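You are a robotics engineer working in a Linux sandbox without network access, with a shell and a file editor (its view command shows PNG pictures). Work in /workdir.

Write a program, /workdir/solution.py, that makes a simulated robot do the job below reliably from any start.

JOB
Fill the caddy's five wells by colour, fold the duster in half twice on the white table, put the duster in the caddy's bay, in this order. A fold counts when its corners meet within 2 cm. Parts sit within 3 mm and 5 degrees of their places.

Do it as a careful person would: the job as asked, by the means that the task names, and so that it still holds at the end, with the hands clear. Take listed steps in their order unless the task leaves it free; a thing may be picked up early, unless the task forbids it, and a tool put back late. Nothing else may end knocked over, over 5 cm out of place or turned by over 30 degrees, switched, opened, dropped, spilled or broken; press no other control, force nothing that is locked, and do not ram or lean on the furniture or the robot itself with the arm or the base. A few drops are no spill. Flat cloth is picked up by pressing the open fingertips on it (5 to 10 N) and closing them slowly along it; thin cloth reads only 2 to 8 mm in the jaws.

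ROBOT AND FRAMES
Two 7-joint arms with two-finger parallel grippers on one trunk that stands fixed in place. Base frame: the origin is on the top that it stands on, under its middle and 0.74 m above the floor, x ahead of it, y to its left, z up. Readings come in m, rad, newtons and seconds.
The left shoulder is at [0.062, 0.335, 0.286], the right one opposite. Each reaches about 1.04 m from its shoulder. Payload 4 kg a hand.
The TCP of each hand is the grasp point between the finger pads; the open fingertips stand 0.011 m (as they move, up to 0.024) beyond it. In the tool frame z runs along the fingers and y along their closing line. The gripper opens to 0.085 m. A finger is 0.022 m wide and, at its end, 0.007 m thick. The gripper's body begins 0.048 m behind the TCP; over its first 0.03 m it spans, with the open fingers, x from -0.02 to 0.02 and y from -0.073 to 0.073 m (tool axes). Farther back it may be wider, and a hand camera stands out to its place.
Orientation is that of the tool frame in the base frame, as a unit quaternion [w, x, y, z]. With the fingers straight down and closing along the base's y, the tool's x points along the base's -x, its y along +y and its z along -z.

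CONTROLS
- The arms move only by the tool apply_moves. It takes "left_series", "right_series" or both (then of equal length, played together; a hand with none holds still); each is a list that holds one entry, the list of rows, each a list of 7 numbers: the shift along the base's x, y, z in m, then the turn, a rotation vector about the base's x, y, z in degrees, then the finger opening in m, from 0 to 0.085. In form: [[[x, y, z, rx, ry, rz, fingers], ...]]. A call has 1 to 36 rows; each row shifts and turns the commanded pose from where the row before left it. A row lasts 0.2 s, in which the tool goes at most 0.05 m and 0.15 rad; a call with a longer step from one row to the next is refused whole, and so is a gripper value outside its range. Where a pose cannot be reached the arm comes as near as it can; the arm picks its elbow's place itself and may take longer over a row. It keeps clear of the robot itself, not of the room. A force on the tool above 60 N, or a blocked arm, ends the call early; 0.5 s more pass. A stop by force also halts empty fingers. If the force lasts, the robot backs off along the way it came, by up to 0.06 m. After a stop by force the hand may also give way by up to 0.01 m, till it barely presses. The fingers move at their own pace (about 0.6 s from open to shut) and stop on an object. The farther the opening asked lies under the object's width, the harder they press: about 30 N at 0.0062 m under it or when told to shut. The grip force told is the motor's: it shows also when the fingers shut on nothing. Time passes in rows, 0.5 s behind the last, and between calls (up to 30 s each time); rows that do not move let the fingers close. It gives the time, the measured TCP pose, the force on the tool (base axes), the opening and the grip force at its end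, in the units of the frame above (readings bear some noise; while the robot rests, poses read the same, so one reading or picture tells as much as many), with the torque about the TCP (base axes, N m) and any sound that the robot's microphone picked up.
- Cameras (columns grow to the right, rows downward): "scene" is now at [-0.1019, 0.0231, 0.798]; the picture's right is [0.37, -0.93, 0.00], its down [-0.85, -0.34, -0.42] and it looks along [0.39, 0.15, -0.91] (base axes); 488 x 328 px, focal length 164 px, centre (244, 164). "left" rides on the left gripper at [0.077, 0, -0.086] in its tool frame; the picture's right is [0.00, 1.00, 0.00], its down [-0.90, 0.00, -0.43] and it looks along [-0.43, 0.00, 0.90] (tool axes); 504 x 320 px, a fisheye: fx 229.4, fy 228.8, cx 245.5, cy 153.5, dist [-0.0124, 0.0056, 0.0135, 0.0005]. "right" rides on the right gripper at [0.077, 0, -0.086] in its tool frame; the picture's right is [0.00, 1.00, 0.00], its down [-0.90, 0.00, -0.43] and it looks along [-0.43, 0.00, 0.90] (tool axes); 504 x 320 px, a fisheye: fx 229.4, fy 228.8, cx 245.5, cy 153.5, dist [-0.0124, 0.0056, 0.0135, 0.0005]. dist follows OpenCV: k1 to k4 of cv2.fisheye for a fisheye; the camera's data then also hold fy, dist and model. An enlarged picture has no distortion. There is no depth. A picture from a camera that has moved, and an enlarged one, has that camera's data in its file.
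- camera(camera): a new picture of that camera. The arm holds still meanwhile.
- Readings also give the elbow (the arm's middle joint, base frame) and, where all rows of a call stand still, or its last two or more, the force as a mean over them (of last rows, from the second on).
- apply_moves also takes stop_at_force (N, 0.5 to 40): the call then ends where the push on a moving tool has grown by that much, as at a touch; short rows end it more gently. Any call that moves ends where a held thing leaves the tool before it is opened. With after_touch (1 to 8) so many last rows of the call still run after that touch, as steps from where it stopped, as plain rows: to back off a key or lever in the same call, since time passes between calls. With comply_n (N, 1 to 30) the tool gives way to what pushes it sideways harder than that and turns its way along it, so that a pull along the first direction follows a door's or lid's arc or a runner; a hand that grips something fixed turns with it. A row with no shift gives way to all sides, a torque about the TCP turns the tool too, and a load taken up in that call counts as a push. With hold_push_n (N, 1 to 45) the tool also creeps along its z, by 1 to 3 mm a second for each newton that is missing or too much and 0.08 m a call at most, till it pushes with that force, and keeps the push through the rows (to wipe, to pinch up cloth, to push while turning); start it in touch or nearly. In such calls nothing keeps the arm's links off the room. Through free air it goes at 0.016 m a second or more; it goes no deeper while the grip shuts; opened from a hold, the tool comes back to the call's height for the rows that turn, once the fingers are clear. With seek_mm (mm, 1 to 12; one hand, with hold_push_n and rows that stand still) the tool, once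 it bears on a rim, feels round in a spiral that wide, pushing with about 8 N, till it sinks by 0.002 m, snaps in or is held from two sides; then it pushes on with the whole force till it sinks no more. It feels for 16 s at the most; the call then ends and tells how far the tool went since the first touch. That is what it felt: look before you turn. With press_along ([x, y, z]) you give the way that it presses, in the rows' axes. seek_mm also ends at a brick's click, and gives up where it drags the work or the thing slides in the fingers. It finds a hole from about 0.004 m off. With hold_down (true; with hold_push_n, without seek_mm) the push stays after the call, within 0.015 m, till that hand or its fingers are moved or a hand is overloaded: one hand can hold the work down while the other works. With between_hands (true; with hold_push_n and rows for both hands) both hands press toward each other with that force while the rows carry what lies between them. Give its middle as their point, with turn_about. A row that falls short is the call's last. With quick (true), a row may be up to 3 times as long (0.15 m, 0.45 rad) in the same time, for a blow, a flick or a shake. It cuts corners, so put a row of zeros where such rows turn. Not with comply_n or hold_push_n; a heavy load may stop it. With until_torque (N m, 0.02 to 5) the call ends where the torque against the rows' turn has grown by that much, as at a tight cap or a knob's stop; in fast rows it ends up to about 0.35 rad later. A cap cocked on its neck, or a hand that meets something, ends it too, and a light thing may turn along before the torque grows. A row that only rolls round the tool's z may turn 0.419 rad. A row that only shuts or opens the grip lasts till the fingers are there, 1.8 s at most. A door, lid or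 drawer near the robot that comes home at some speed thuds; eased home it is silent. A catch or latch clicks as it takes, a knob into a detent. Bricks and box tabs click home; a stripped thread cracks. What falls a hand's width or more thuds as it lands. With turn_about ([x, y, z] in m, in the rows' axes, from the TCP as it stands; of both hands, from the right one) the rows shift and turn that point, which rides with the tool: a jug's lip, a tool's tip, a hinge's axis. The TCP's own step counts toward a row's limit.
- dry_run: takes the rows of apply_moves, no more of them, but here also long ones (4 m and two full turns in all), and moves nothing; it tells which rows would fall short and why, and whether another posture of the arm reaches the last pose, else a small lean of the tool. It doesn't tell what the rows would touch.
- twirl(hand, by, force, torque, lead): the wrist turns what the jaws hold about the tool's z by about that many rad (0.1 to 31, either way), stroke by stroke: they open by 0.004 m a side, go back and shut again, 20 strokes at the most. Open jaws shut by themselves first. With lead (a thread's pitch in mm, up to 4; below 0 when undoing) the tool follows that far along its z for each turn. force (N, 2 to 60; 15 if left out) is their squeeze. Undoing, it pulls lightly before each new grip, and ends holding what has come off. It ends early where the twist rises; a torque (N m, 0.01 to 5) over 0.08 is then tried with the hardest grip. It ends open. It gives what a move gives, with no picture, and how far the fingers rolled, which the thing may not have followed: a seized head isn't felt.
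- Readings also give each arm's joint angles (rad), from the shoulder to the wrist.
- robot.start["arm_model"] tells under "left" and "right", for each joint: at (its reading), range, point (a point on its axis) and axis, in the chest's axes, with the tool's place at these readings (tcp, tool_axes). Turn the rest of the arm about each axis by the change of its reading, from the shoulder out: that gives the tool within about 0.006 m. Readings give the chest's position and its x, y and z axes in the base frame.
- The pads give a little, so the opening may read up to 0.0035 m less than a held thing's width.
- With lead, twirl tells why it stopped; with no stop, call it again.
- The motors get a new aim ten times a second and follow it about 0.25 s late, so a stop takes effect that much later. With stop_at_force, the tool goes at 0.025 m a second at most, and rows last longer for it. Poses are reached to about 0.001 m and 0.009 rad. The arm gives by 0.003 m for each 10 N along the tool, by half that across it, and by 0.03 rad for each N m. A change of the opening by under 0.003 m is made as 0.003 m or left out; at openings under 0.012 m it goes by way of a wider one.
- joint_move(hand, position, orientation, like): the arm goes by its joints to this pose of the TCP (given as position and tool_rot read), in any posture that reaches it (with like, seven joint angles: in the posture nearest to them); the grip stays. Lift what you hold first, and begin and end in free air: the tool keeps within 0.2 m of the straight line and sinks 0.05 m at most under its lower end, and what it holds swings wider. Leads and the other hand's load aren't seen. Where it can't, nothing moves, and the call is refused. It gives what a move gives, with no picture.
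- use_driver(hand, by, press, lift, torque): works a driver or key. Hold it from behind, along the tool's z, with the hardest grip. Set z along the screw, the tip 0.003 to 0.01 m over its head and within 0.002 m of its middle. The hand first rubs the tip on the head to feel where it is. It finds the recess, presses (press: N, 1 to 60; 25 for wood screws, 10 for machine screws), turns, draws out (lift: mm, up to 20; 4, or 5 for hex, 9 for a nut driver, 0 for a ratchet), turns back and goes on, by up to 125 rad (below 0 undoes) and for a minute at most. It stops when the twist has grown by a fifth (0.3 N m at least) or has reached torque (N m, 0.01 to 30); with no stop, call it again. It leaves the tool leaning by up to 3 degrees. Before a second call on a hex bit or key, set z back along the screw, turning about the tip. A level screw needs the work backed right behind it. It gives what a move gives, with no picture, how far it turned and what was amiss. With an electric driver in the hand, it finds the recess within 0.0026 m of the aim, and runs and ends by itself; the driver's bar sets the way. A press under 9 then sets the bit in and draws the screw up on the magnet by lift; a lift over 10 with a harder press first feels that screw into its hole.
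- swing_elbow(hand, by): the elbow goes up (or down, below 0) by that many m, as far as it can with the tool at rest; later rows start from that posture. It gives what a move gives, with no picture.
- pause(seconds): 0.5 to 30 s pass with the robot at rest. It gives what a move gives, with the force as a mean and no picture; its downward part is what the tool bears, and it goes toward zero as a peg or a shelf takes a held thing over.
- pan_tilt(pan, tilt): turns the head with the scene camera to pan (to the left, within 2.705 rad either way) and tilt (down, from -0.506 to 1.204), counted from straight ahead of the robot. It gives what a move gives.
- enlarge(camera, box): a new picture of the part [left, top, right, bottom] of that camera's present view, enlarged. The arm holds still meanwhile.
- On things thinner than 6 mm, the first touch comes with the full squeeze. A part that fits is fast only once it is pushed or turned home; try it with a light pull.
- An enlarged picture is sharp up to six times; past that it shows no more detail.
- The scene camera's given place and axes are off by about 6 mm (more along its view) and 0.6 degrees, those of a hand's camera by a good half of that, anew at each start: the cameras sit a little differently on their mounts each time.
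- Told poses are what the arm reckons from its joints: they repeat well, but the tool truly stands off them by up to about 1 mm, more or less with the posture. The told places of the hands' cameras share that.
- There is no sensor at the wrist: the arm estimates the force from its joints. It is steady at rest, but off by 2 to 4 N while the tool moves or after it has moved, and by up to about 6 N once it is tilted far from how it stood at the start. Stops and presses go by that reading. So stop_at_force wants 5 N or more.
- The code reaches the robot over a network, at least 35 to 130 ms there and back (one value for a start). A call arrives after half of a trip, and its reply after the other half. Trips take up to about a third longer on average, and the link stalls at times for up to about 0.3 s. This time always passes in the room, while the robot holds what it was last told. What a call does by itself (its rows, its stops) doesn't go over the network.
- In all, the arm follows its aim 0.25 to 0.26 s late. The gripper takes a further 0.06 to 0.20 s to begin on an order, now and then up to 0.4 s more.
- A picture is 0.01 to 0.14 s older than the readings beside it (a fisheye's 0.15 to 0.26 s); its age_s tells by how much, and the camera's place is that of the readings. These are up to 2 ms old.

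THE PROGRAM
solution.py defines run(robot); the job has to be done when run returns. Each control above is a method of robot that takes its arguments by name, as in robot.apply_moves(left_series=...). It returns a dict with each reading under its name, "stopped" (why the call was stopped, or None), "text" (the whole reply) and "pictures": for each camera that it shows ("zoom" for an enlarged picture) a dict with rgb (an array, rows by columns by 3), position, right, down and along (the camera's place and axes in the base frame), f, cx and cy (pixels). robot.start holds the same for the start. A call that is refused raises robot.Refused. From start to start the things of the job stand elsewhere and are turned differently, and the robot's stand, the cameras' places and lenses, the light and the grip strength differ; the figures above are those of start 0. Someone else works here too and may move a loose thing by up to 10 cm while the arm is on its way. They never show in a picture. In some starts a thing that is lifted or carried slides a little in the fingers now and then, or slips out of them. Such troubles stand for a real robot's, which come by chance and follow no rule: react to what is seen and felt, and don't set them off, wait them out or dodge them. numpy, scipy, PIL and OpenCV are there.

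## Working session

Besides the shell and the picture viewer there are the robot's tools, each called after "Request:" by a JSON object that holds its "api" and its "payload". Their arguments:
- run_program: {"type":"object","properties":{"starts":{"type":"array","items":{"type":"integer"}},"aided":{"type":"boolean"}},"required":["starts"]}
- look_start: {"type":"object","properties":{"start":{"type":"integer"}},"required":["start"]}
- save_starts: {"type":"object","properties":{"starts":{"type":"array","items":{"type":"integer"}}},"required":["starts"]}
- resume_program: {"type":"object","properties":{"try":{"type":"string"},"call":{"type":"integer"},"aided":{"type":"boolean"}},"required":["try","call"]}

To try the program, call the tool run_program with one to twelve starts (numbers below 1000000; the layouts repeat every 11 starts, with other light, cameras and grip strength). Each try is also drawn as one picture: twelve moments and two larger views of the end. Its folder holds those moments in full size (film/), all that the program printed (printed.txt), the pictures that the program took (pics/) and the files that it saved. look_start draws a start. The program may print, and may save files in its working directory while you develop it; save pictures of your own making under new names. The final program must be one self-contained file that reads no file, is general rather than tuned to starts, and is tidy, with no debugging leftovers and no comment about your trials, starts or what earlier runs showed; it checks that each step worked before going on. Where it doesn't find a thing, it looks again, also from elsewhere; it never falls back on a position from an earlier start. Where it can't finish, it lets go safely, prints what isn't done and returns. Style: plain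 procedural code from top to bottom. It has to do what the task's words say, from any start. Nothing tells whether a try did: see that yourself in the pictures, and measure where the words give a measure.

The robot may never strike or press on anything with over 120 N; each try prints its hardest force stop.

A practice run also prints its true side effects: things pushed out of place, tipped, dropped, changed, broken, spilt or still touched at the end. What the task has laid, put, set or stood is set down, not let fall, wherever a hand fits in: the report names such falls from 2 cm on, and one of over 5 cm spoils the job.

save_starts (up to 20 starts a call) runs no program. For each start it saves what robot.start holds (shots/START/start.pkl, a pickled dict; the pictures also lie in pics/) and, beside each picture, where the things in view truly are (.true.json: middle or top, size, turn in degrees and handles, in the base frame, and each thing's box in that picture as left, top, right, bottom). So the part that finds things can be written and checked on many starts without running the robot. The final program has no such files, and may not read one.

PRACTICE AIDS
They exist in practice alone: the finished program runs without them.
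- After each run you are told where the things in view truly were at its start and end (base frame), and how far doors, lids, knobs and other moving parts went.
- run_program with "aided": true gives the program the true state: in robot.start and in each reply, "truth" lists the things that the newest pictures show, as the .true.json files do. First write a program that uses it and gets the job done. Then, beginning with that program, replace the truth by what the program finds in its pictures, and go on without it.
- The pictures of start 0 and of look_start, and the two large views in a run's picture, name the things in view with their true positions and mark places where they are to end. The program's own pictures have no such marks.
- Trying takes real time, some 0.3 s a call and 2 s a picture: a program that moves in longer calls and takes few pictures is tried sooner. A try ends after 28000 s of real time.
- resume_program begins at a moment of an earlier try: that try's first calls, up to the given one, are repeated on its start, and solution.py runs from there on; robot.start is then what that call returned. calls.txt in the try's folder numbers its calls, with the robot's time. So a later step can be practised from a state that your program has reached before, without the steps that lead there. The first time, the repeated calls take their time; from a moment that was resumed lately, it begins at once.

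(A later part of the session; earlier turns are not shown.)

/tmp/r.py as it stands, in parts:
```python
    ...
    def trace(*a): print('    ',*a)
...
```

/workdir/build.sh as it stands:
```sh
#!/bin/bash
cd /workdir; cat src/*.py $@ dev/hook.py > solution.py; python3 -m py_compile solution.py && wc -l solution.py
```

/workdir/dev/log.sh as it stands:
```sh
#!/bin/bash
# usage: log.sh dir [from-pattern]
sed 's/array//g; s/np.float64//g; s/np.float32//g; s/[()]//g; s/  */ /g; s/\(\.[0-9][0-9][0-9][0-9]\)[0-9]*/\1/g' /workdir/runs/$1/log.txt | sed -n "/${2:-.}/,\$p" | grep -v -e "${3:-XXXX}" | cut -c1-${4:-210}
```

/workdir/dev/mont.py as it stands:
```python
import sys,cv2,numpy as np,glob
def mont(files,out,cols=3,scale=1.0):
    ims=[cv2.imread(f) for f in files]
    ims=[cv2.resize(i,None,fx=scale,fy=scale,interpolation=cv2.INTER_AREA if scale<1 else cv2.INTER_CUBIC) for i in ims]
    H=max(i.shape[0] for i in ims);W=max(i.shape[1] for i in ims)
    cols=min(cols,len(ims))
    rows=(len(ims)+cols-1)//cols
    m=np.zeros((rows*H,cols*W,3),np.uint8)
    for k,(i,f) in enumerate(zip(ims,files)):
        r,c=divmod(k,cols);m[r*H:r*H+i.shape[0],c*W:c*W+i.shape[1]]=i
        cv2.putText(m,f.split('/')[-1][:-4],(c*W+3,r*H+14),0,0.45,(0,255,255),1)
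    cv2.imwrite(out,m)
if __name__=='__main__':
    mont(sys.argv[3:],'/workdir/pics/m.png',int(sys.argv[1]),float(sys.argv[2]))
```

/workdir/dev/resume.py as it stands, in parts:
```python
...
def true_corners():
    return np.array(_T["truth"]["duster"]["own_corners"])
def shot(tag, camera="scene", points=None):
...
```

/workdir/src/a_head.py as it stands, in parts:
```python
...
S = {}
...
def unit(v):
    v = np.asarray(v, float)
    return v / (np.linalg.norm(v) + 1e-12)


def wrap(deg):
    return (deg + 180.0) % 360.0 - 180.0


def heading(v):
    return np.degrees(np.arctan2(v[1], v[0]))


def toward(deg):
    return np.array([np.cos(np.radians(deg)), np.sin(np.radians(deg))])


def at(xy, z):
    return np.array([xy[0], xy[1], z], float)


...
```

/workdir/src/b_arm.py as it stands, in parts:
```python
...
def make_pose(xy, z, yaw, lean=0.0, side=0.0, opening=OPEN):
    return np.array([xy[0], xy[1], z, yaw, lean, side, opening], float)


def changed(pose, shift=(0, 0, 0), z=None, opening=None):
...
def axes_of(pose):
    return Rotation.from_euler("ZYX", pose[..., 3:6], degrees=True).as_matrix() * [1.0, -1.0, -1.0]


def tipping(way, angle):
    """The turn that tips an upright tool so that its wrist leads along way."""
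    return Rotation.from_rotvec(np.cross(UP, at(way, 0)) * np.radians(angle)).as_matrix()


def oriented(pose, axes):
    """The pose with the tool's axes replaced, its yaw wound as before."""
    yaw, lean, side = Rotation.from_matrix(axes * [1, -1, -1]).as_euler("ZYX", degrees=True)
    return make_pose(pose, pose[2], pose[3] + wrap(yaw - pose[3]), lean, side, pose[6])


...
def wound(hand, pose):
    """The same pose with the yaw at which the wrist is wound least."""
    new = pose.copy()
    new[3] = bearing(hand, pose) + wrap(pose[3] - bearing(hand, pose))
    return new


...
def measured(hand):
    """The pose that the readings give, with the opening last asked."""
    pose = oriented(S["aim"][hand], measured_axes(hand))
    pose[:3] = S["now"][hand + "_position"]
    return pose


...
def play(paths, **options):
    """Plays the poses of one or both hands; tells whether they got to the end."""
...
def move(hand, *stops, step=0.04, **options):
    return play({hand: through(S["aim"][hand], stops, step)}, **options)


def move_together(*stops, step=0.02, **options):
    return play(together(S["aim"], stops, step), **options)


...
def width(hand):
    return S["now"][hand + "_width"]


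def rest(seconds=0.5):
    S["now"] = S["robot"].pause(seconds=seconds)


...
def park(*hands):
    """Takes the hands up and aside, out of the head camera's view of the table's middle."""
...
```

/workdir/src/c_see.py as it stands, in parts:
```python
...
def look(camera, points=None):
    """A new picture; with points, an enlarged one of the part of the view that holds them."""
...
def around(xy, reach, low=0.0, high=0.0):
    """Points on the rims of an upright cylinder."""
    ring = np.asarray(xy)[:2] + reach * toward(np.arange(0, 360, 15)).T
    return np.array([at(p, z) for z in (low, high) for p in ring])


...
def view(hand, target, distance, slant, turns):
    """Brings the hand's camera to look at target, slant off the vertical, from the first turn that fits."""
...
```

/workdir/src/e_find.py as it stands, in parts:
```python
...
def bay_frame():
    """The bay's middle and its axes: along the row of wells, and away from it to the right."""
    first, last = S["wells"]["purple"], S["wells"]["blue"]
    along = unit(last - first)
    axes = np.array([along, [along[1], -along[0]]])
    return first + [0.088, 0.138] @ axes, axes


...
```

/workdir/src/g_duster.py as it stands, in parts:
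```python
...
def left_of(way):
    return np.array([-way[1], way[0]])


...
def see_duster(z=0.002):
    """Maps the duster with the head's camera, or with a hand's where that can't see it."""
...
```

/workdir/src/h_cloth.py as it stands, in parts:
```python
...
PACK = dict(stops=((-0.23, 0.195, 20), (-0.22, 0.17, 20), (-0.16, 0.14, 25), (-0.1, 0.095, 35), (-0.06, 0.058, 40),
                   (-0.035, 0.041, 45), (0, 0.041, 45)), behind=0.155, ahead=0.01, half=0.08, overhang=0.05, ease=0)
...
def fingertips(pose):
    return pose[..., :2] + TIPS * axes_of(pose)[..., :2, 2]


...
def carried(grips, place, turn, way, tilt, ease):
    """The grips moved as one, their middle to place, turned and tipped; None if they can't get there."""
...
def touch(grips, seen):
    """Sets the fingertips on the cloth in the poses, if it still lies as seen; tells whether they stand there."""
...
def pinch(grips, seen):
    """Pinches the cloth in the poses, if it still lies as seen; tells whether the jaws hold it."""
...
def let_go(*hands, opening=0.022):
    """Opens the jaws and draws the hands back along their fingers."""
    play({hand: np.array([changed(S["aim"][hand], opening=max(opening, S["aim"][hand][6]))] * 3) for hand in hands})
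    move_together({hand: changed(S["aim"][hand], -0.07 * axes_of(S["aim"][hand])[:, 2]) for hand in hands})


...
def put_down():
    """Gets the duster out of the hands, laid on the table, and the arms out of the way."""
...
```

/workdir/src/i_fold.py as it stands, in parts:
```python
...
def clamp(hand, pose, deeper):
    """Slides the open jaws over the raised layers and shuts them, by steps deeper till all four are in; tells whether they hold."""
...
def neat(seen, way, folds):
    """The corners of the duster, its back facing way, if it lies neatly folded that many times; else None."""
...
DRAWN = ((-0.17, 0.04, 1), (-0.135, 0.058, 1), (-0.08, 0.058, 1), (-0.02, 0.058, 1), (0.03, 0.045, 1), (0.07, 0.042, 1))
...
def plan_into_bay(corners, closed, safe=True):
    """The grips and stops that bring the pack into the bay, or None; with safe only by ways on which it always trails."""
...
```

View /workdir/pics/m.png

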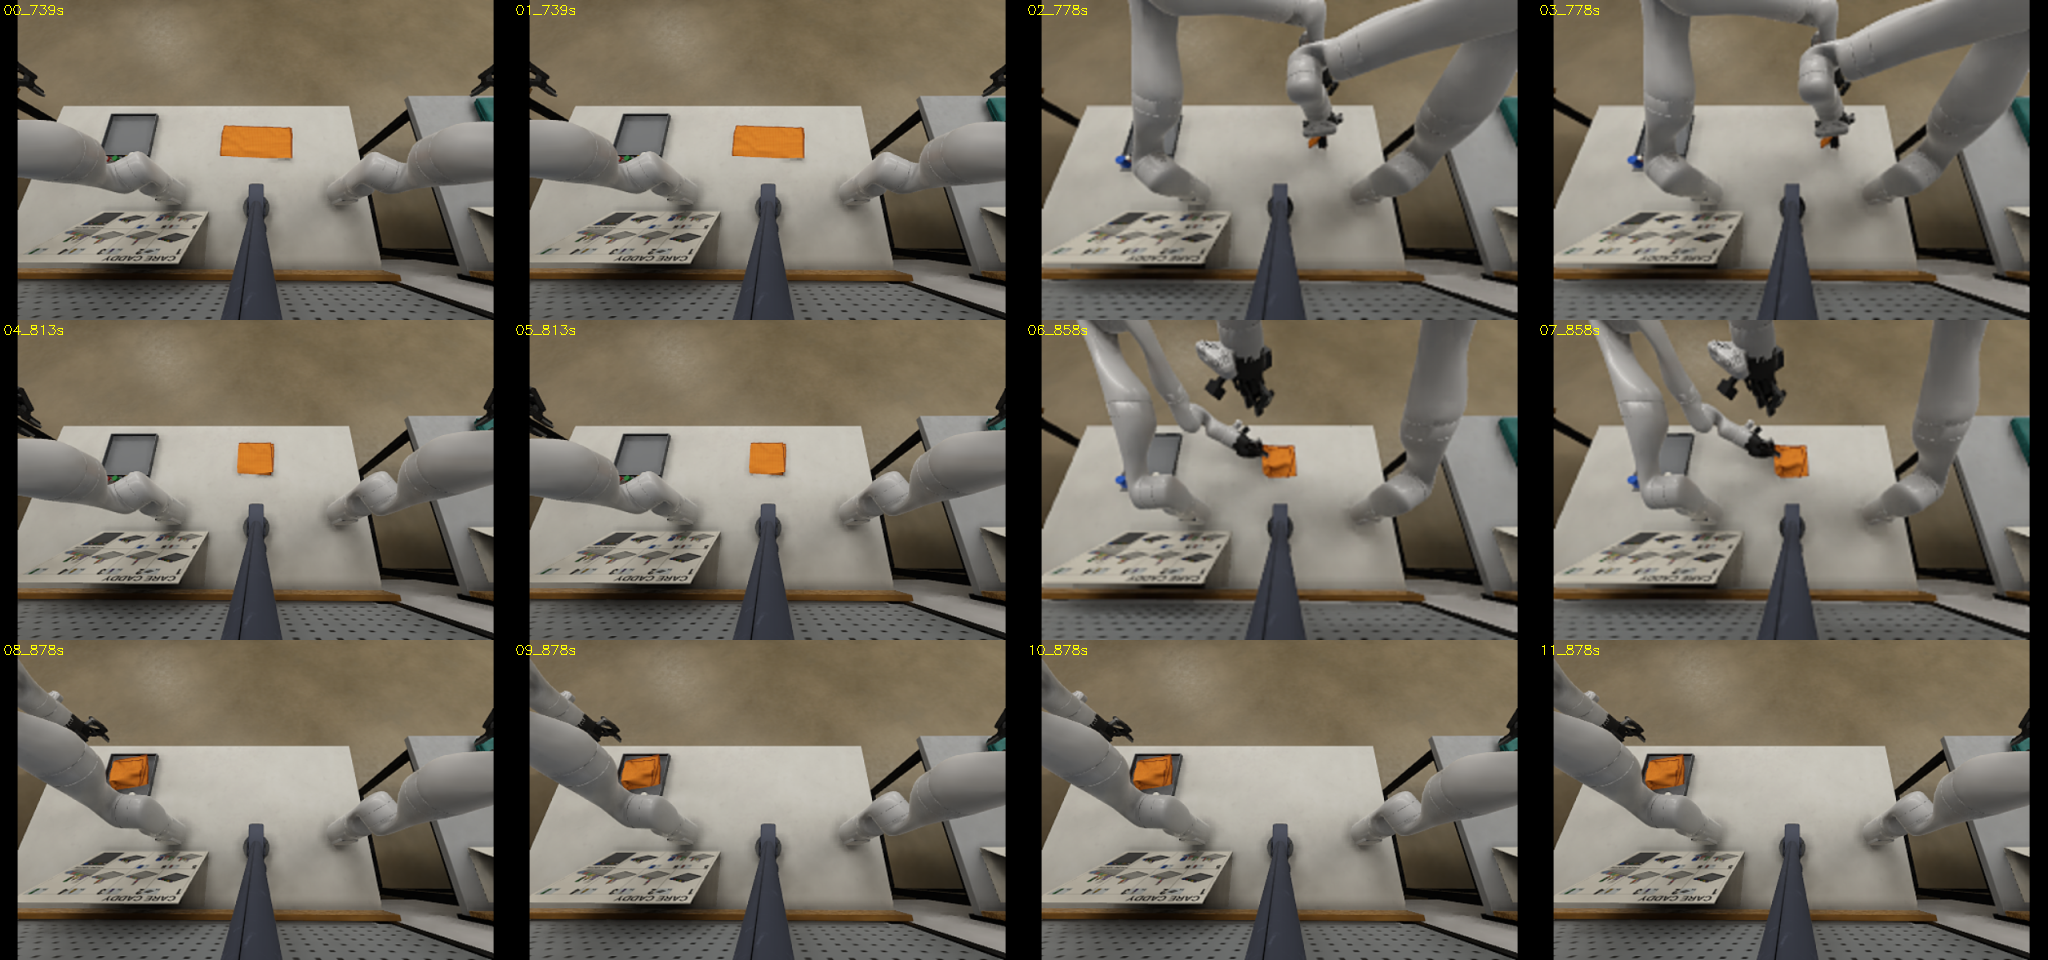

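```bash
cd /workdir; ls runs/047_start4 runs/045_start4; for r in 043 044 045 046 047 048 049 050; do echo == $r; dev/log.sh ${r}_start4 . "TRUE\|unmoved\|restored" 200 | tail -12; done
```

```text
runs/045_start4:
at348.pkl
calls.txt
end.pkl
film
film.png
log.txt
pics
printed.txt
s01.pk
s01_seen.png
s02.pk
s02_bay.png
solution.py
truth.jsonl

runs/047_start4:
calls.txt
end.pkl
film
film.png
log.txt
pics
printed.txt
s01.pk
s01_bay.png
solution.py
truth.jsonl
== 043
[356 603s] pinched ['left', 0.0274, 0.0]
[357 603s] VARIANT straddle 0.003 0.026 hang [[0, 0, 4], [7, 5, 4], [15, 12, 8], [5, 10, 1]], 19
[360 607s] hang 0.0 [[0, 0, 4], [7, 5, 4], [15, 12, 8], [5, 10, 1]], 19
[361 607s] shot 2 hang [[0.382, -0.075, 0.004], [0.389, -0.07, 0.004], [0.397, -0.063, 0.008], [0.387, -0.065, 0.001]] 0.27 0.023
[365 617s] laid [[0, 0, 4], [7, 5, 4], [15, 13, 8], [5, 11, 1]], 20
[381 647s] pinched ['left', 0.0277, 0.0]
[382 647s] VARIANT straddle 0.003 0.026 hang [[0, 0, 4], [6, 5, 4], [15, 13, 9], [5, 10, 1]], 20
[385 651s] hang 0.0 [[0, 0, 4], [7, 5, 4], [15, 13, 8], [5, 10, 1]], 20
[386 651s] shot 4 hang [[0.38, -0.067, 0.004], [0.387, -0.062, 0.004], [0.395, -0.054, 0.008], [0.385, -0.057, 0.001]] 0.28 0.023
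[390 661s] laid [[0, 0, 4], [6, 5, 4], [14, 13, 8], [4, 10, 1]], 19
[398 674s] END wall 368.1903 cpu 1.2068
== 044
[356 599s] pinched ['left', 0.0285, 0.0084]
[357 599s] VARIANT side 0.006 0.036 hang [[0, 0, 4], [7, 5, 4], [11, 10, 7], [4, 11, 1]], 15
[360 604s] hang 0.0028 [[0, 0, 21], [18, 6, 22], [28, 13, 22], [-23, 1, 18]], 52
[361 604s] shot 2 hang [[0.282, -0.055, 0.021], [0.302, -0.047, 0.021], [0.311, -0.04, 0.021], [0.26, -0.052, 0.019]] 0.07 0.186
[365 612s] laid [[0, 0, 1], [8, -1, 2], [16, 5, 1], [-20, 10, 1]], 36
[381 644s] pinched ['left', 0.0276, 0.0028]
[382 644s] VARIANT side 0.006 0.036 hang [[0, 0, 2], [7, -1, 4], [14, 4, 3], [-19, 11, 1]], 33
[383 645s] STOP apply_moves stopped in row 3 left hand: the held thing left the tool; the commanded pose is now the measured one
[385 646s] hang 0.0 [[0, 0, 2], [7, -1, 4], [15, 4, 3], [-19, 11, 1]], 34
[386 646s] shot 4 hang [[0.387, -0.105, 0.002], [0.394, -0.106, 0.004], [0.402, -0.101, 0.003], [0.368, -0.094, 0.001]] 0.26 0.019
[390 656s] laid [[0, 0, 2], [7, -1, 4], [15, 4, 3], [-19, 11, 1]], 34
[398 670s] END wall 142.83 cpu 1.0286
== 045
[356 603s] pinched ['left', 0.0273, 0.0]
[357 603s] VARIANT straddle 0.003 0.026 low [[0, 0, 4], [6, 5, 4], [15, 12, 8], [5, 10, 1]], 19
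[360 612s] end 0.0 [[0, 0, 4], [6, 5, 5], [14, 15, 9], [5, 11, 1]], 21
[363 615s] bay [[0, 0, 4], [6, 5, 5], [14, 15, 9], [5, 11, 1]], 21
[367 619s] shot 2 bay [[0.382, -0.075, 0.004], [0.388, -0.07, 0.005], [0.396, -0.06, 0.009], [0.387, -0.064, 0.001]] 0.28 0.024
[367 619s] END wall 58.1967 cpu 0.6707
== 046
[381 651s] laid [[0, 0, 1], [1, -8, 3], [9, -5, 5], [-2, 39, 1]], 47
[397 679s] pinched ['right', 0.0266, 0.0048]
[399 681s] lifted [ 0.2447 0.0411 0.025 135.9266 0. 0. 0.036 ] 0.004 [[0, 0, 1], [2, -6, 3], [8, -2, 5], [-2, 38, 1]], 44
[399 681s] gap [0.0154] [-0.0283]
[403 686s] shot 6 near [[0.366, -0.086, 0.001], [0.368, -0.092, 0.003], [0.374, -0.088, 0.005], [0.364, -0.048, 0.001]] 0.22 0.081
[406 690s] shot 7 in [[0.366, -0.086, 0.001], [0.368, -0.092, 0.003], [0.374, -0.089, 0.005], [0.364, -0.048, 0.001]] 0.21 0.08
[409 703s] clamp 0.0048 [[0, 0, 1], [2, -5, 3], [8, -3, 5], [0, 39, 1]], 44
[414 713s] alone [[0, 0, 1], [3, -5, 3], [9, -3, 5], [1, 38, 1]], 43
[417 717s] hang 0.0044 [[0, 0, 19], [1, -7, 19], [12, -19, 26], [-2, 15, 30]], 36
[418 717s] shot 8 hang [[0.356, 0.019, 0.019], [0.357, 0.013, 0.018], [0.369, 0.001, 0.025], [0.353, 0.034, 0.03]] 0.07 0.181
[422 726s] laid [[0, 0, 1], [-1, -4, 3], [9, -5, 5], [1, 29, 1]], 35
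[430 735s] END wall 397.7129 cpu 1.5153
== 047
[3 647s] end 0.0044 [[0, 0, 8], [2, 2, 9], [6, 6, 13], [4, 10, 6]], 10, [0.378, 0.497, 0.008] [0.1, 0.2, 1.1]
[9 654s] bay [[0, 0, 8], [2, 2, 9], [6, 6, 12], [4, 9, 6]], 10, [0.378, 0.497, 0.008]
[10 654s] shot 1 bay [[0.378, 0.497, 0.008], [0.38, 0.499, 0.009], [0.384, 0.503, 0.012], [0.382, 0.506, 0.006]] 0.26 0.018
[10 654s] END wall 192.5135 cpu 0.5226
== 048
[3 650s] NOTE ['left hand out of reach, approached as far as the arm can: row 22 row 22: joint 6, 7 at its end 1 is at the shoulder; short by 0.012 m and 0.035 rad']
[4 650s] end 0.004 [[0, 0, 7], [2, 2, 7], [6, 5, 9], [-37, 47, 5]], 60, [0.384, 0.472, 0.007] [-0.3, -0.4, 0.6]
[6 652s] NOTE ['left hand out of reach, approached as far as the arm can: row 1 row 1: joint 6, 7 at its end 1 is at the shoulder; short by 0.01 m and 0.0 rad']
[10 656s] bay [[0, 0, 7], [2, 2, 8], [6, 5, 9], [-34, 49, 5]], 59, [0.383, 0.472, 0.007]
[11 656s] shot 1 bay [[0.383, 0.472, 0.007], [0.385, 0.474, 0.008], [0.389, 0.477, 0.009], [0.349, 0.521, 0.005]] 0.26 0.025
[11 656s] END wall 55.6732 cpu 0.4901
== 049
[243 382s] laid False [0.0, 0.0024]
[248 392s] plan 0.0258 0.0 [ 0. -1.] [ 0.315 -0.175] {'right': [-41.7652, 0. , 0. ]}
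[252 405s] laid True [0.0024]
[258 412s] corners [[0.4012, 0.0715], 1.0, 1.0, 0.0779]
[258 412s] plan 0.0417 65.0 [0. 1.] [0.315 0.175] {'left': [25., 0., 0.]}
[266 425s] pinched ['left', 0.0261, 0.0016]
[270 439s] laid True [0.0008]
[272 439s] corners [[ 0.3146, -0.1944], 0.9361, 1.0, 0.0779, [ 0.2503, -0.185 ], 0.9156, 1.0, 0.0779]
[272 439s] plan 0.0808 -135.0 [0. 1.] [0.315 0.175] {'left': [90., 0., 0.]}
[273 443s] STOP apply_moves stopped in row 14 left hand: the held thing left the tool; the commanded pose is now the measured one
[275 445s] laid False [0.0]
[283 457s] END wall 224.1307 cpu 4.134
== 050sed: can't read /workdir/runs/050_start4/log.txt: No such file or directory
```

```bash
cd /workdir; for r in 043 046 047; do echo == $r; sed -n '/^def adopt/,/^# ---- practice only$/p' runs/${r}_start4/solution.py | tail -n +14 | cut -c1-230; done; dev/log.sh 043_start4 . "TRUE\|unmoved\|restored" 200 | head; dev/log.sh 042_start4 . "TRUE\|unmoved\|restored" 200 | tail -20
```

```text
== 043
    except Stuck as trouble:
        print("Not done:", trouble)
def spans():
    look("scene"); c = true_corners(); d = np.linalg.norm(c[:, None] - c, axis=2)
    return ((c - c[0] * [1, 1, 0]) * 1000).round().astype(int).tolist(), int(d.max() * 1000)
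def experiment():
    way = np.array([0.0, 1.0]); hand = "left"
    variants = eval(open("/workdir/dev/param.txt").read())
    for kind, inset, w, mode in variants:
        put_down(); seen = see_duster(0.008); corners = folded_corners(seen, way)
        if corners is None: return
        k = np.argmin(corners @ [1, -1]); length = 0.155
        if kind == "side":
            out = left_of(unit(corners[k] - corners[k - 3])); spot = (corners[k] + corners[k - 3]) / 2; lay = toward(180)
        else:
            out = left_of(unit(corners[k - 1] - corners[k])); spot = (corners[k] + corners[k - 1]) / 2; lay = toward(90)
        o = outline_of(seen)[0]; near = (np.abs((o - spot) @ left_of(out)) < 0.012) & ((o - spot) @ out > -0.03); spot = o[near].mean(0) - inset * out
        end = np.array([0.33, -0.03]) + lay * length / 2
        pose = min(pinch_poses(hand, spot, heading(out) + 90 * (kind == "edgewise"), w), key=lambda p: abs(p[3] - bearing(hand, p)))
        pinch({hand: pose}, seen); trace("VARIANT", kind, inset, w, mode, spans())
        g = {hand: pose}; turn = wrap(heading(lay) - heading(out))
        if mode == "low":
            m = bay_frame()[0]
            stops = [carried(g, at(xy, z), turn, lay, t, 20) for xy, z, t in ((spot + 0.02 * out, 0.04, 20), (m - 0.16 * lay, 0.04, 35), (m - 0.125 * lay, 0.06, 35), (m - 0.04 * lay, 0.06, 35), (m + 0.02 * lay, 0.042, 35), (m + 0.
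            move_together(*stops, step=0.018); trace("end", width(hand), spans()); let_go(hand); trace("bay", spans())
            view(hand, at(m, 0), 0.33, 10, (0, 30, -30, 60, -60)); shot("bay", hand, around(m, 0.15)); return
        move(hand, changed(S["aim"][hand], (*(-0.04 * out), length + 0.025)), step=0.015); rest(); trace("hang", width(hand), spans())
        shot("hang", "scene", around(measured(hand)[:2], 0.13, 0.03, 0.2))
        stops = [carried(g, at(end + lay * a, z), turn, lay, t, 20) for a, z, t in ((-0.18, 0.2, 0), (-0.165, 0.176, 0), (-0.12, 0.14, 10), (-0.07, 0.086, 28), (-0.035, 0.046, 35), (0, 0.036, 35))]
        move_together(*stops, step=0.018); let_go(hand); trace("laid", spans())
    put_down(); see_duster(0.008)


# ---- practice only
== 046
    except Stuck as trouble:
        print("Not done:", trouble)
def spans():
    look("scene"); c = true_corners(); d = np.linalg.norm(c[:, None] - c, axis=2)
    return ((c - c[0] * [1, 1, 0]) * 1000).round().astype(int).tolist(), int(d.max() * 1000)
def experiment():
    way = np.array([0.0, 1.0]); hand = "left"; far = "right"
    for h, z, tilt, mode in eval(open("/workdir/dev/param.txt").read()):
        put_down(); seen = see_duster(0.008); corners = folded_corners(seen, way)
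        if corners is None: return
        k = np.argmin(corners @ [1, -1]); length = 0.155
        along = unit(corners[k - 1] - corners[k]); out = left_of(along); lay = toward(90); diag = unit(along - out)
        F = min(pinch_poses(far, corners[k] + 0.018 * diag, heading(diag) + 90, 0.036), key=lambda p: abs(p[3] - heading(-diag)))
        if not pinch({far: F}, seen): continue
        up = changed(S["aim"][far], z=0.025 + h); move(far, up, step=0.008); trace("lifted", F, width(far), spans())
        N = make_pose(corners[k] + 0.074 * along, z, heading(along), opening=0.036); N = oriented(N, tipping(out, tilt) @ axes_of(N))
        trace("gap", gap_between({hand: N, far: up}), posture(hand, N)[2])
        travel(hand, changed(N, -0.07 * axes_of(N)[:, 2])); rest(); shot("near", hand, around(N, 0.09, 0, 0.06))
        move(hand, N, step=0.008); rest(); shot("in", hand, around(N, 0.05, 0.01, 0.06))
        play({hand: np.array([changed(N, opening=o) for o in np.linspace(N[6], 0, 5)])}); rest(); trace("clamp", width(hand), spans())
        let_go(far, opening=0.03); park(far); trace("alone", spans())
        g = {hand: N}; turn = wrap(heading(lay) - heading(out)); end = np.array([0.33, -0.03]) + lay * length / 2
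        move_together(carried(g, at(N[:2] - 0.04 * out, length + 0.025), 0, out, -tilt, 20), step=0.015); rest(); trace("hang", width(hand), spans())
        shot("hang", "scene", around(measured(hand)[:2], 0.13, 0.03, 0.2))
        stops = [carried(g, at(end + lay * a, zz), turn, lay, t - tilt, 20) for a, zz, t in ((-0.18, 0.2, 0), (-0.165, 0.176, 0), (-0.12, 0.14, 10), (-0.07, 0.086, 30), (-0.035, 0.046, 45), (0, 0.036, 45))]
        move_together(*stops, step=0.018); let_go(hand); trace("laid", spans())
    put_down(); see_duster(0.008)


# ---- practice only
== 047
    except Stuck as trouble:
        print("Not done:", trouble)
def spans():
    look("left" if measured("left")[1] > 0.4 else "scene"); c = true_corners(); d = np.linalg.norm(c[:, None] - c, axis=2)
    return ((c - c[0] * [1, 1, 0]) * 1000).round().astype(int).tolist(), int(d.max() * 1000), c[0]
def experiment():
    hand = "left"; lay = toward(90); m = bay_frame()[0]; g = {hand: S["aim"][hand].copy()}; tilt = 50
    profile = eval(open("/workdir/dev/param.txt").read())
    stops = [carried(g, at(m + lay * a, z), 0, lay, t - tilt, 30) for a, z, t in profile]
    move_together(*stops, step=0.018); trace("end", width(hand), spans(), S["now"]["left_force"]); let_go(hand)
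    view(hand, at(m, 0), 0.33, 10, (0, 30, -30, 60, -60)); trace("bay", spans()); shot("bay", hand, around(m, 0.15))


# ---- practice only
[356 603s] pinched ['left', 0.0274, 0.0]
[357 603s] VARIANT straddle 0.003 0.026 hang [[0, 0, 4], [7, 5, 4], [15, 12, 8], [5, 10, 1]], 19
[360 607s] hang 0.0 [[0, 0, 4], [7, 5, 4], [15, 12, 8], [5, 10, 1]], 19
[361 607s] shot 2 hang [[0.382, -0.075, 0.004], [0.389, -0.07, 0.004], [0.397, -0.063, 0.008], [0.387, -0.065, 0.001]] 0.27 0.023
[365 617s] laid [[0, 0, 4], [7, 5, 4], [15, 13, 8], [5, 11, 1]], 20
[381 647s] pinched ['left', 0.0277, 0.0]
[382 647s] VARIANT straddle 0.003 0.026 hang [[0, 0, 4], [6, 5, 4], [15, 13, 9], [5, 10, 1]], 20
[385 651s] hang 0.0 [[0, 0, 4], [7, 5, 4], [15, 13, 8], [5, 10, 1]], 20
[386 651s] shot 4 hang [[0.38, -0.067, 0.004], [0.387, -0.062, 0.004], [0.395, -0.054, 0.008], [0.385, -0.057, 0.001]] 0.28 0.023
[390 661s] laid [[0, 0, 4], [6, 5, 4], [14, 13, 8], [4, 10, 1]], 19
[308 510s] NOTE ['left hand out of reach, approached as far as the arm can: row 6 row 6: joint 6 at its end 1 is at the shoulder; short by 0.02 m and 0.0 rad']
[311 513s] neat 1 [0.3131 0.1507 0.3102 0.1563] 0.5111
[311 513s] plan 0.0287 0.5352 [0. 1.] [0.315 0.0725] {'right': [178.7773, 10. , 0. ], 'left': [-1.2227, 7. , 0. ]}
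[319 529s] pinched ['right', 0.0266, 0.0044]
[325 546s] ridge 0.004 0.0044
[330 558s] laid True [0.004, 0.0044]
[337 567s] NOTE ['right hand out of reach, approached as far as the arm can: row 3 row 3: joint 6 at its end 1 is at the shoulder; short by 0.015 m and 0.0 rad']
[340 575s] NOTE ['right hand out of reach, approached as far as the arm can: row 1 row 1: joint 6 at its end 1 is at the shoulder; short by 0.026 m and 0.0 rad']
[351 605s] pinched ['left', 0.0273, 0.0064]
[352 605s] VARIANT across 0.02 0.04 [[382, -79, 3], [385, -74, 4], [394, -65, 9], [386, -68, 2]], 19
[355 610s] hang 0.0036 [[289, 7, 77], [326, -27, 80], [337, -28, 89], [261, 43, 53]], 110
[356 610s] shot 3 hang [[0.288, 0.007, 0.077], [0.325, -0.028, 0.08], [0.336, -0.029, 0.089], [0.262, 0.043, 0.052]] 0.14 0.259
[367 631s] END wall 526.8378 cpu 1.5276
```

```bash
cd /workdir; cat > dev/c2.py <<'E'
def tell(tag):
    look("left" if measured("left")[1] > 0.45 and measured("left")[2] < 0.3 else "scene"); c = true_corners() * 1000; d = np.linalg.norm(c[:, None] - c, axis=2)
    trace(tag, c[1].round().astype(int).tolist(), (c - c[1] * [1, 1, 0]).round().astype(int).tolist(), "MAX", int(d.max()), width("left"), width("right"))
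P = eval(open("/workdir/dev/param.txt").read())
def scoop(hand, spot, along, out, inside, outside, rise, most, push):
    w0 = inside + outside
    def pose_at(w, z):
        tau = np.degrees(np.arcsin(min(rise / max(w, 1e-4), np.sin(np.radians(most)))))
        p = wound(hand, make_pose(spot, z, heading(along), opening=w)); p = oriented(p, tipping(out, tau) @ axes_of(p))
        p[:2] += spot - out * (inside - w / 2) - fingertips(p)
        return p
    touch({hand: pose_at(w0, 0.025)}, None); z = S["aim"][hand][2]; trace("touched", z)
    play({hand: np.array([pose_at(w0 * s, z) for s in (1, 1, 1, 0.9, 0.8, 0.7, 0.6, 0.5, 0.4, 0.3, 0.2, 0.1, 0)])}, hold_push_n=push, press_along=[0, 0, -1])
    rest(); trace("scooped", measured(hand), width(hand)); tell("scooped")
def hang_and_lay(hand, along, out, tilt):
    held = S["aim"][hand]; g = {hand: make_pose(held, held[2], held[3] + wrap(2 * (heading(along) - held[3])) / 2)}
    move_together(carried(g, at(held[:2] - 0.04 * out, P.get("top", 0.185)), 0, out, 20, 30), step=0.015); rest(); tell("hang")
    shot("hang", "scene", around(measured(hand)[:2], 0.13, 0.03, 0.2))
    end = held[:2] + 0.18 * out
    move_together(*[carried(g, at(end + a * out, z), 0, out, t, 30) for a, z, t in PACK["stops"][1:]], step=0.018); tell("laid")
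def experiment():
    seen = see_duster(0.008); out = toward(90); corners = neat(seen, out, 2); hand = "left"; far = "right"
    plan = plan_into_bay(corners, P["closed"]); corner = corners[P["closed"]]
    along, out = unit(corners[1 - P["closed"]] - corner), -left_of(unit(corners[1] - corners[0])); trace(corner, along, out)
    if "scoop" in P:
        for v in P["scoop"]:
            scoop(hand, corner + 0.076 * along, along, out, *v)
            if width(hand) > 0.001: break
            put_down(); seen = see_duster(0.008); corners = neat(seen, out, 2); corner = corners[P["closed"]]
        move(hand, changed(S["aim"][hand], z=0.06), step=0.008); rest(); tell("lifted"); shot("held", hand, around(measured(hand), 0.07, 0, 0.06))
    else:
        pinch({far: plan["grips"][far]}, seen); tell("pinched"); move(far, changed(S["aim"][far], z=P.get("lift", 0.095)), step=0.008); tell("lifted")
        clamp(hand, plan["grips"][hand], plan["deeper"]); tell("clamped"); shot("held", hand, around(measured(hand), 0.07, 0, 0.06))
        let_go(far, opening=0.03); park(far); tell("alone")
    hang_and_lay(hand, along, out, 50)
    let_go(hand); park(hand); tell("free"); shot("pack", "scene", around(true_corners()[0][:2] + [-0.07, 0.07], 0.14))
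E
echo 'dict(closed=1,scoop=[(0.033,0.012,0.003,20,7),(0.04,0.012,0.004,25,7)])' > dev/param.txt; echo 056_start4/at460.pkl > dev/states.txt; ./build.sh dev/resume.py dev/c2.py; ls runs/056_start4/*.pkl
```

```text
2312 solution.py
runs/056_start4/at425.pkl
runs/056_start4/at460.pkl
runs/056_start4/end.pkl
```

Request:
{"api": "resume_program", "payload": {"try": "056_start4", "call": 460, "aided": true}}

```text
start 4: the program ran to its end; ended at 848 s after 26 calls; force stops 0; side effects: none; picture: runs/057_start4/film.png
truly, at the start (base frame, m): glue stick middle [0.225, -0.04, 0.046], turned -166.0 degrees; oil bottle middle [0.364, 0.069, 0.044], turned -101.0 degrees; nozzle tube middle [0.066, -0.2, 0.031], turned 100.0 degrees; paste bottle middle [0.392, -0.232, 0.035], turned -137.0 degrees; grease pot middle [0.186, 0.043, 0.025], turned 23.0 degrees; duster middle [0.295, 0.25, 0.021], its own corners [[0.33, 0.265, 0.001], [0.254, 0.355, 0.001], [0.351, 0.279, 0.001], [0.233, 0.133, 0.001]], 24% lying open; white table top [0.14, 0.25, 0.0], turned -90.0 degrees; caddy's bay top [0.323, 0.575, 0.004], turned -90.0 degrees; care caddy middle [0.29, 0.575, 0.011], turned 90.0 degrees
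truly, at the end (base frame, m): glue stick middle [0.189, 0.484, 0.05], turned -10.0 degrees; oil bottle middle [0.189, 0.527, 0.048], turned -32.0 degrees; nozzle tube middle [0.189, 0.569, 0.035], turned 159.0 degrees; paste bottle middle [0.188, 0.609, 0.039], turned -48.0 degrees; grease pot middle [0.188, 0.655, 0.029], turned 134.0 degrees; duster middle [0.311, 0.134, 0.009], its own corners [[0.375, 0.076, 0.001], [0.326, 0.011, 0.001], [0.328, 0.009, 0.006], [0.388, 0.101, 0.015]], 30% lying open; white table top [0.14, 0.25, 0.0], turned -90.0 degrees; caddy's bay top [0.325, 0.573, 0.004], turned -90.0 degrees; care caddy middle [0.293, 0.573, 0.011], turned 90.0 degrees
```

```bash
cd /workdir; dev/log.sh 057_start4; python3 dev/mont.py 3 1 runs/057_start4/s*_held.png runs/057_start4/s*_hang.png runs/057_start4/s*_pack.png
```

```text
[460 813s] restored /workdir/runs/056_start4/at460.pkl
[462 813s] TRUE 1 seen [[381, -72, 1], [383, -80, 3], [386, -81, 6], [390, -68, 9]] 0.27 dist [4, 8, 11, 13, 14, 15]
[462 813s] neat 2 [0.154 0.1559 0.1648 0.1644] 0.2654
[462 813s] [0.2358 0.0825] [ 1. -0.0035] [0.0035 1. ]
[467 823s] touched 0.0239
[469 827s] scooped [ 0.3118 0.0575 0.0267 -0.0197 0.1129 -19.8102 0. ] 0.0116
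[470 827s] scooped [384, -87, 3] [[-2, 7, 1], [0, 0, 3], [4, -1, 6], [7, 12, 10]] MAX 15 0.0116 0.022
[473 830s] lifted [384, -87, 3] [[-1, 7, 1], [0, 0, 3], [4, -1, 7], [8, 18, 11]] MAX 21 0.0116 0.022
[474 830s] shot 2 held [[0.383, -0.08, 0.001], [0.384, -0.087, 0.003], [0.388, -0.088, 0.007], [0.392, -0.069, 0.011]] 0.25 0.052
[477 833s] hang [362, -31, 1] [[16, 73, 13], [0, 0, 1], [5, -2, 5], [16, 23, 35]] MAX 76 0.0116 0.022
[478 833s] shot 3 hang [[0.378, 0.041, 0.013], [0.362, -0.031, 0.001], [0.367, -0.033, 0.005], [0.378, -0.008, 0.035]] 0.1 0.178
[480 838s] laid [327, 11, 1] [[48, 65, 1], [0, 0, 1], [2, -3, 6], [61, 90, 14]] MAX 110 0.0116 0.022
[485 848s] free [326, 11, 1] [[49, 65, 1], [0, 0, 1], [2, -2, 6], [62, 90, 15]] MAX 110 0.0216 0.022
[486 848s] shot 4 pack [[0.375, 0.076, 0.001], [0.326, 0.011, 0.001], [0.328, 0.009, 0.006], [0.388, 0.101, 0.015]] 0.3 0.044
[486 848s] END wall 507.0674 cpu 0.9434
```

View /workdir/pics/m.png

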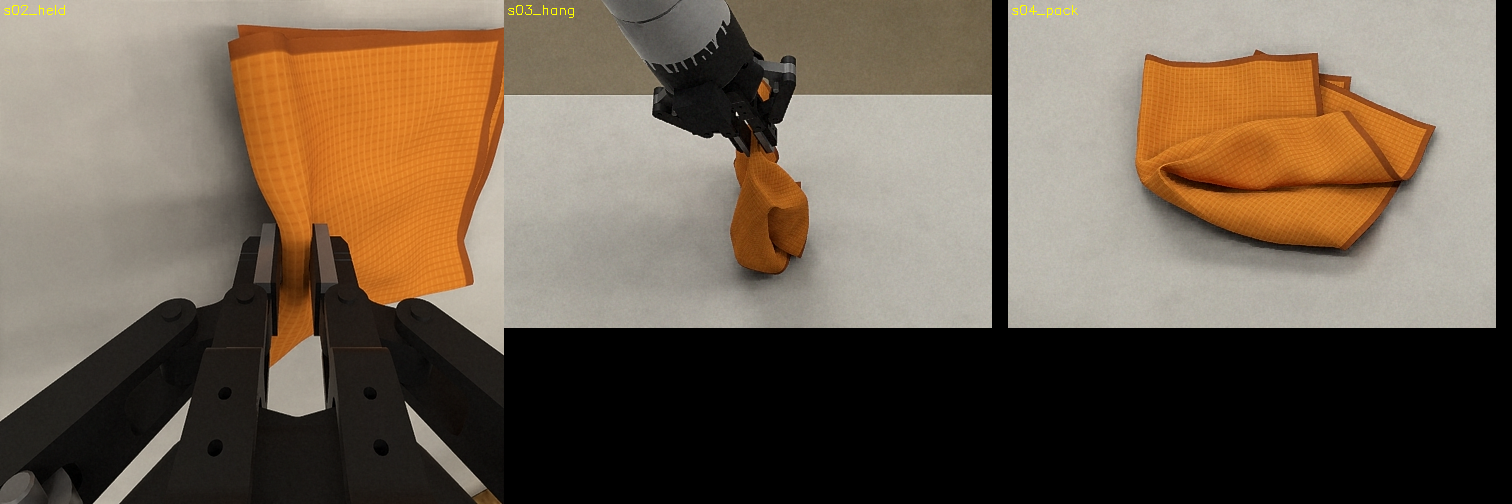

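```bash
cd /workdir; python3 - <<'E'
p='dev/c2.py'; s=open(p).read()
s=s.replace('''        move(hand, changed(S["aim"][hand], z=0.06), step=0.008); rest(); tell("lifted"); shot("held", hand, around(measured(hand), 0.07, 0, 0.06))
''','''        if P.get("low"): return low(hand, along, out)
        move(hand, changed(S["aim"][hand], z=0.06), step=0.008); rest(); tell("lifted"); shot("held", hand, around(measured(hand), 0.07, 0, 0.06))
''')
s=s.replace('def experiment():','''def low(hand, along, out):
    held = S["aim"][hand]; g = {hand: make_pose(held, held[2], held[3] + wrap(2 * (heading(along) - held[3])) / 2)}
    m = bay_frame()[0] + 0.008 * along; T = P.get("tilt", 50)
    move_together(carried(g, at(held[:2] + 0.02 * out, 0.036), 0, out, T, 30), step=0.008); rest(); tell("tipped"); shot("held", hand, around(measured(hand), 0.07, 0, 0.06))
    stops = [carried(g, at(m + a * out, z), 0, out, T, 30) for a, z, _ in DRAWN]
    move_together(stops[0], step=0.018); tell("before wall"); move_together(*stops[1:], step=0.018); tell("end"); let_go(hand)
    view(hand, at(m, 0), 0.33, 10, (0, 30, -30, 60, -60)); shot("pack", hand, around(m, 0.15)); tell("bay")
def experiment():''')
open(p,'w').write(s)
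E
echo 'dict(closed=1,low=1,scoop=[(0.033,0.012,0.003,20,7),(0.04,0.012,0.004,25,7)])' > dev/param.txt; ./build.sh dev/resume.py dev/c2.py
```

```text
2320 solution.py
```

Request:
{"api": "resume_program", "payload": {"try": "056_start4", "call": 460, "aided": true}}

```text
start 4: the program ran to its end; ended at 844 s after 25 calls; force stops 0; side effects: none; picture: runs/058_start4/film.png
truly, at the start (base frame, m): glue stick middle [0.225, -0.04, 0.046], turned -166.0 degrees; oil bottle middle [0.364, 0.069, 0.044], turned -101.0 degrees; nozzle tube middle [0.066, -0.2, 0.031], turned 100.0 degrees; paste bottle middle [0.392, -0.232, 0.035], turned -137.0 degrees; grease pot middle [0.186, 0.043, 0.025], turned 23.0 degrees; duster middle [0.295, 0.25, 0.021], its own corners [[0.33, 0.265, 0.001], [0.254, 0.355, 0.001], [0.351, 0.279, 0.001], [0.233, 0.133, 0.001]], 24% lying open; white table top [0.14, 0.25, 0.0], turned -90.0 degrees; caddy's bay top [0.323, 0.575, 0.004], turned -90.0 degrees; care caddy middle [0.29, 0.575, 0.011], turned 90.0 degrees
truly, at the end (base frame, m): glue stick middle [0.189, 0.484, 0.05], turned -10.0 degrees; oil bottle middle [0.189, 0.527, 0.048], turned -32.0 degrees; nozzle tube middle [0.189, 0.569, 0.035], turned 159.0 degrees; paste bottle middle [0.188, 0.609, 0.039], turned -48.0 degrees; grease pot middle [0.188, 0.655, 0.029], turned 134.0 degrees; duster middle [0.336, 0.559, 0.008], its own corners [[0.402, 0.478, 0.005], [0.404, 0.473, 0.007], [0.405, 0.473, 0.011], [0.414, 0.504, 0.015]], 27% lying open; white table top [0.14, 0.25, 0.0], turned -90.0 degrees; caddy's bay top [0.325, 0.573, 0.004], turned -90.0 degrees; care caddy middle [0.293, 0.573, 0.011], turned 90.0 degrees
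```

```bash
cd /workdir; dev/log.sh 058_start4; echo 'dict(closed=1)' > dev/param.txt
```

```text
[460 813s] restored /workdir/runs/056_start4/at460.pkl
[462 813s] TRUE 1 seen [[381, -72, 1], [383, -80, 3], [386, -81, 6], [390, -68, 9]] 0.27 dist [4, 8, 11, 13, 14, 15]
[462 813s] neat 2 [0.1545 0.1554 0.1644 0.1644] 0.2655
[462 813s] [0.2359 0.082 ] [1. 0.] [0. 1.]
[467 821s] touched 0.0238
[469 825s] scooped [ 0.3124 0.0595 0.0266 -0.1129 -0.0195 -19.5648 0. ] 0.0116
[470 825s] scooped [384, -86, 3] [[-2, 8, 1], [0, 0, 3], [3, -1, 6], [7, 12, 10]] MAX 15 0.0116 0.022
[473 828s] tipped [384, -88, 3] [[-2, 8, 1], [0, 0, 3], [2, 0, 7], [4, 23, 12]] MAX 25 0.0116 0.022
[474 828s] shot 2 held [[0.382, -0.08, 0.001], [0.384, -0.088, 0.003], [0.386, -0.088, 0.007], [0.388, -0.065, 0.012]] 0.26 0.034
[476 833s] before wall [401, 233, 3] [[-1, 7, 1], [0, 0, 3], [2, 0, 7], [6, 26, 13]] MAX 28 0.0116 0.022
[478 837s] end [404, 473, 7] [[-2, 5, 5], [0, 0, 7], [1, 0, 11], [10, 31, 16]] MAX 33 0.0116 0.022
[484 843s] shot 3 pack [[0.402, 0.478, 0.005], [0.404, 0.473, 0.007], [0.405, 0.473, 0.011], [0.414, 0.504, 0.015]] 0.27 0.028
[485 843s] bay [404, 473, 7] [[-2, 5, 5], [0, 0, 7], [1, 0, 11], [10, 31, 15]] MAX 33 0.0852 0.022
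[485 843s] END wall 130.5748 cpu 0.7504
```

Request:
{"api": "resume_program", "payload": {"try": "056_start4", "call": 460, "aided": true}}

```text
start 4: the program ran to its end; ended at 874 s after 37 calls; force stops 0; side effects: none; picture: runs/059_start4/film.png
truly, at the start (base frame, m): glue stick middle [0.225, -0.04, 0.046], turned -166.0 degrees; oil bottle middle [0.364, 0.069, 0.044], turned -101.0 degrees; nozzle tube middle [0.066, -0.2, 0.031], turned 100.0 degrees; paste bottle middle [0.392, -0.232, 0.035], turned -137.0 degrees; grease pot middle [0.186, 0.043, 0.025], turned 23.0 degrees; duster middle [0.295, 0.25, 0.021], its own corners [[0.33, 0.265, 0.001], [0.254, 0.355, 0.001], [0.351, 0.279, 0.001], [0.233, 0.133, 0.001]], 24% lying open; white table top [0.14, 0.25, 0.0], turned -90.0 degrees; caddy's bay top [0.323, 0.575, 0.004], turned -90.0 degrees; care caddy middle [0.29, 0.575, 0.011], turned 90.0 degrees
truly, at the end (base frame, m): glue stick middle [0.189, 0.484, 0.05], turned -10.0 degrees; oil bottle middle [0.189, 0.527, 0.048], turned -32.0 degrees; nozzle tube middle [0.189, 0.569, 0.035], turned 159.0 degrees; paste bottle middle [0.188, 0.609, 0.039], turned -48.0 degrees; grease pot middle [0.188, 0.655, 0.029], turned 134.0 degrees; duster middle [0.308, 0.189, 0.006], its own corners [[0.4, 0.153, 0.001], [0.398, 0.127, 0.001], [0.399, 0.123, 0.005], [0.367, 0.138, 0.016]], 27% lying open; white table top [0.14, 0.25, 0.0], turned -90.0 degrees; caddy's bay top [0.325, 0.573, 0.004], turned -90.0 degrees; care caddy middle [0.293, 0.573, 0.011], turned 90.0 degrees
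```

```bash
cd /workdir; dev/log.sh 059_start4; python3 dev/mont.py 3 0.8 runs/058_start4/s*_held.png runs/058_start4/s*_pack.png runs/059_start4/s*_held.png runs/059_start4/s*_hang.png runs/059_start4/s*_pack.png
```

```text
[460 813s] restored /workdir/runs/056_start4/at460.pkl
[462 813s] TRUE 1 seen [[381, -72, 1], [383, -80, 3], [386, -81, 6], [390, -68, 9]] 0.27 dist [4, 8, 11, 13, 14, 15]
[462 813s] neat 2 [0.1545 0.1554 0.1644 0.1644] 0.2655
[462 813s] [0.2359 0.082 ] [1. 0.] [0. 1.]
[466 821s] unmoved 0 4629
[470 832s] pinched ['right', 0.0278, 0.0044]
[471 832s] pinched [380, -75, 3] [[-1, 6, 1], [0, 0, 3], [0, 0, 7], [2, 13, 10]] MAX 14 0.022 0.0044
[473 834s] lifted [379, -66, 4] [[-1, 6, 1], [0, 0, 4], [-6, -2, 9], [-8, 18, 7]] MAX 20 0.022 0.0016
[478 849s] clamp 0.0036 0.0016
[479 849s] clamped [380, -63, 4] [[-1, 7, 1], [0, 0, 4], [-7, -2, 7], [-14, 21, 7]] MAX 25 0.0036 0.0016
[480 849s] shot 2 held [[0.379, -0.056, 0.001], [0.38, -0.063, 0.004], [0.373, -0.065, 0.007], [0.366, -0.042, 0.007]] 0.23 0.077
[485 859s] alone [380, -63, 4] [[-1, 7, 1], [0, 0, 4], [-7, -2, 7], [-14, 21, 7]] MAX 25 0.0032 0.0296
[488 862s] hang [382, 61, 33] [[-2, 17, 49], [0, 0, 33], [7, -20, 34], [-19, -47, 55]] MAX 66 0.0032 0.0296
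[489 862s] shot 3 hang [[0.38, 0.078, 0.049], [0.382, 0.061, 0.033], [0.389, 0.04, 0.034], [0.363, 0.014, 0.055]] 0.1 0.195
[491 867s] laid [398, 128, 1] [[2, 26, 1], [0, 0, 1], [1, -4, 4], [-31, 11, 16]] MAX 39 0.0032 0.0296
[496 874s] free [398, 127, 1] [[2, 26, 1], [0, 0, 1], [1, -4, 5], [-31, 11, 16]] MAX 39 0.0224 0.0296
[497 874s] shot 4 pack [[0.4, 0.153, 0.001], [0.398, 0.127, 0.001], [0.399, 0.123, 0.005], [0.367, 0.138, 0.016]] 0.27 0.035
[497 874s] END wall 293.1402 cpu 0.9079
```

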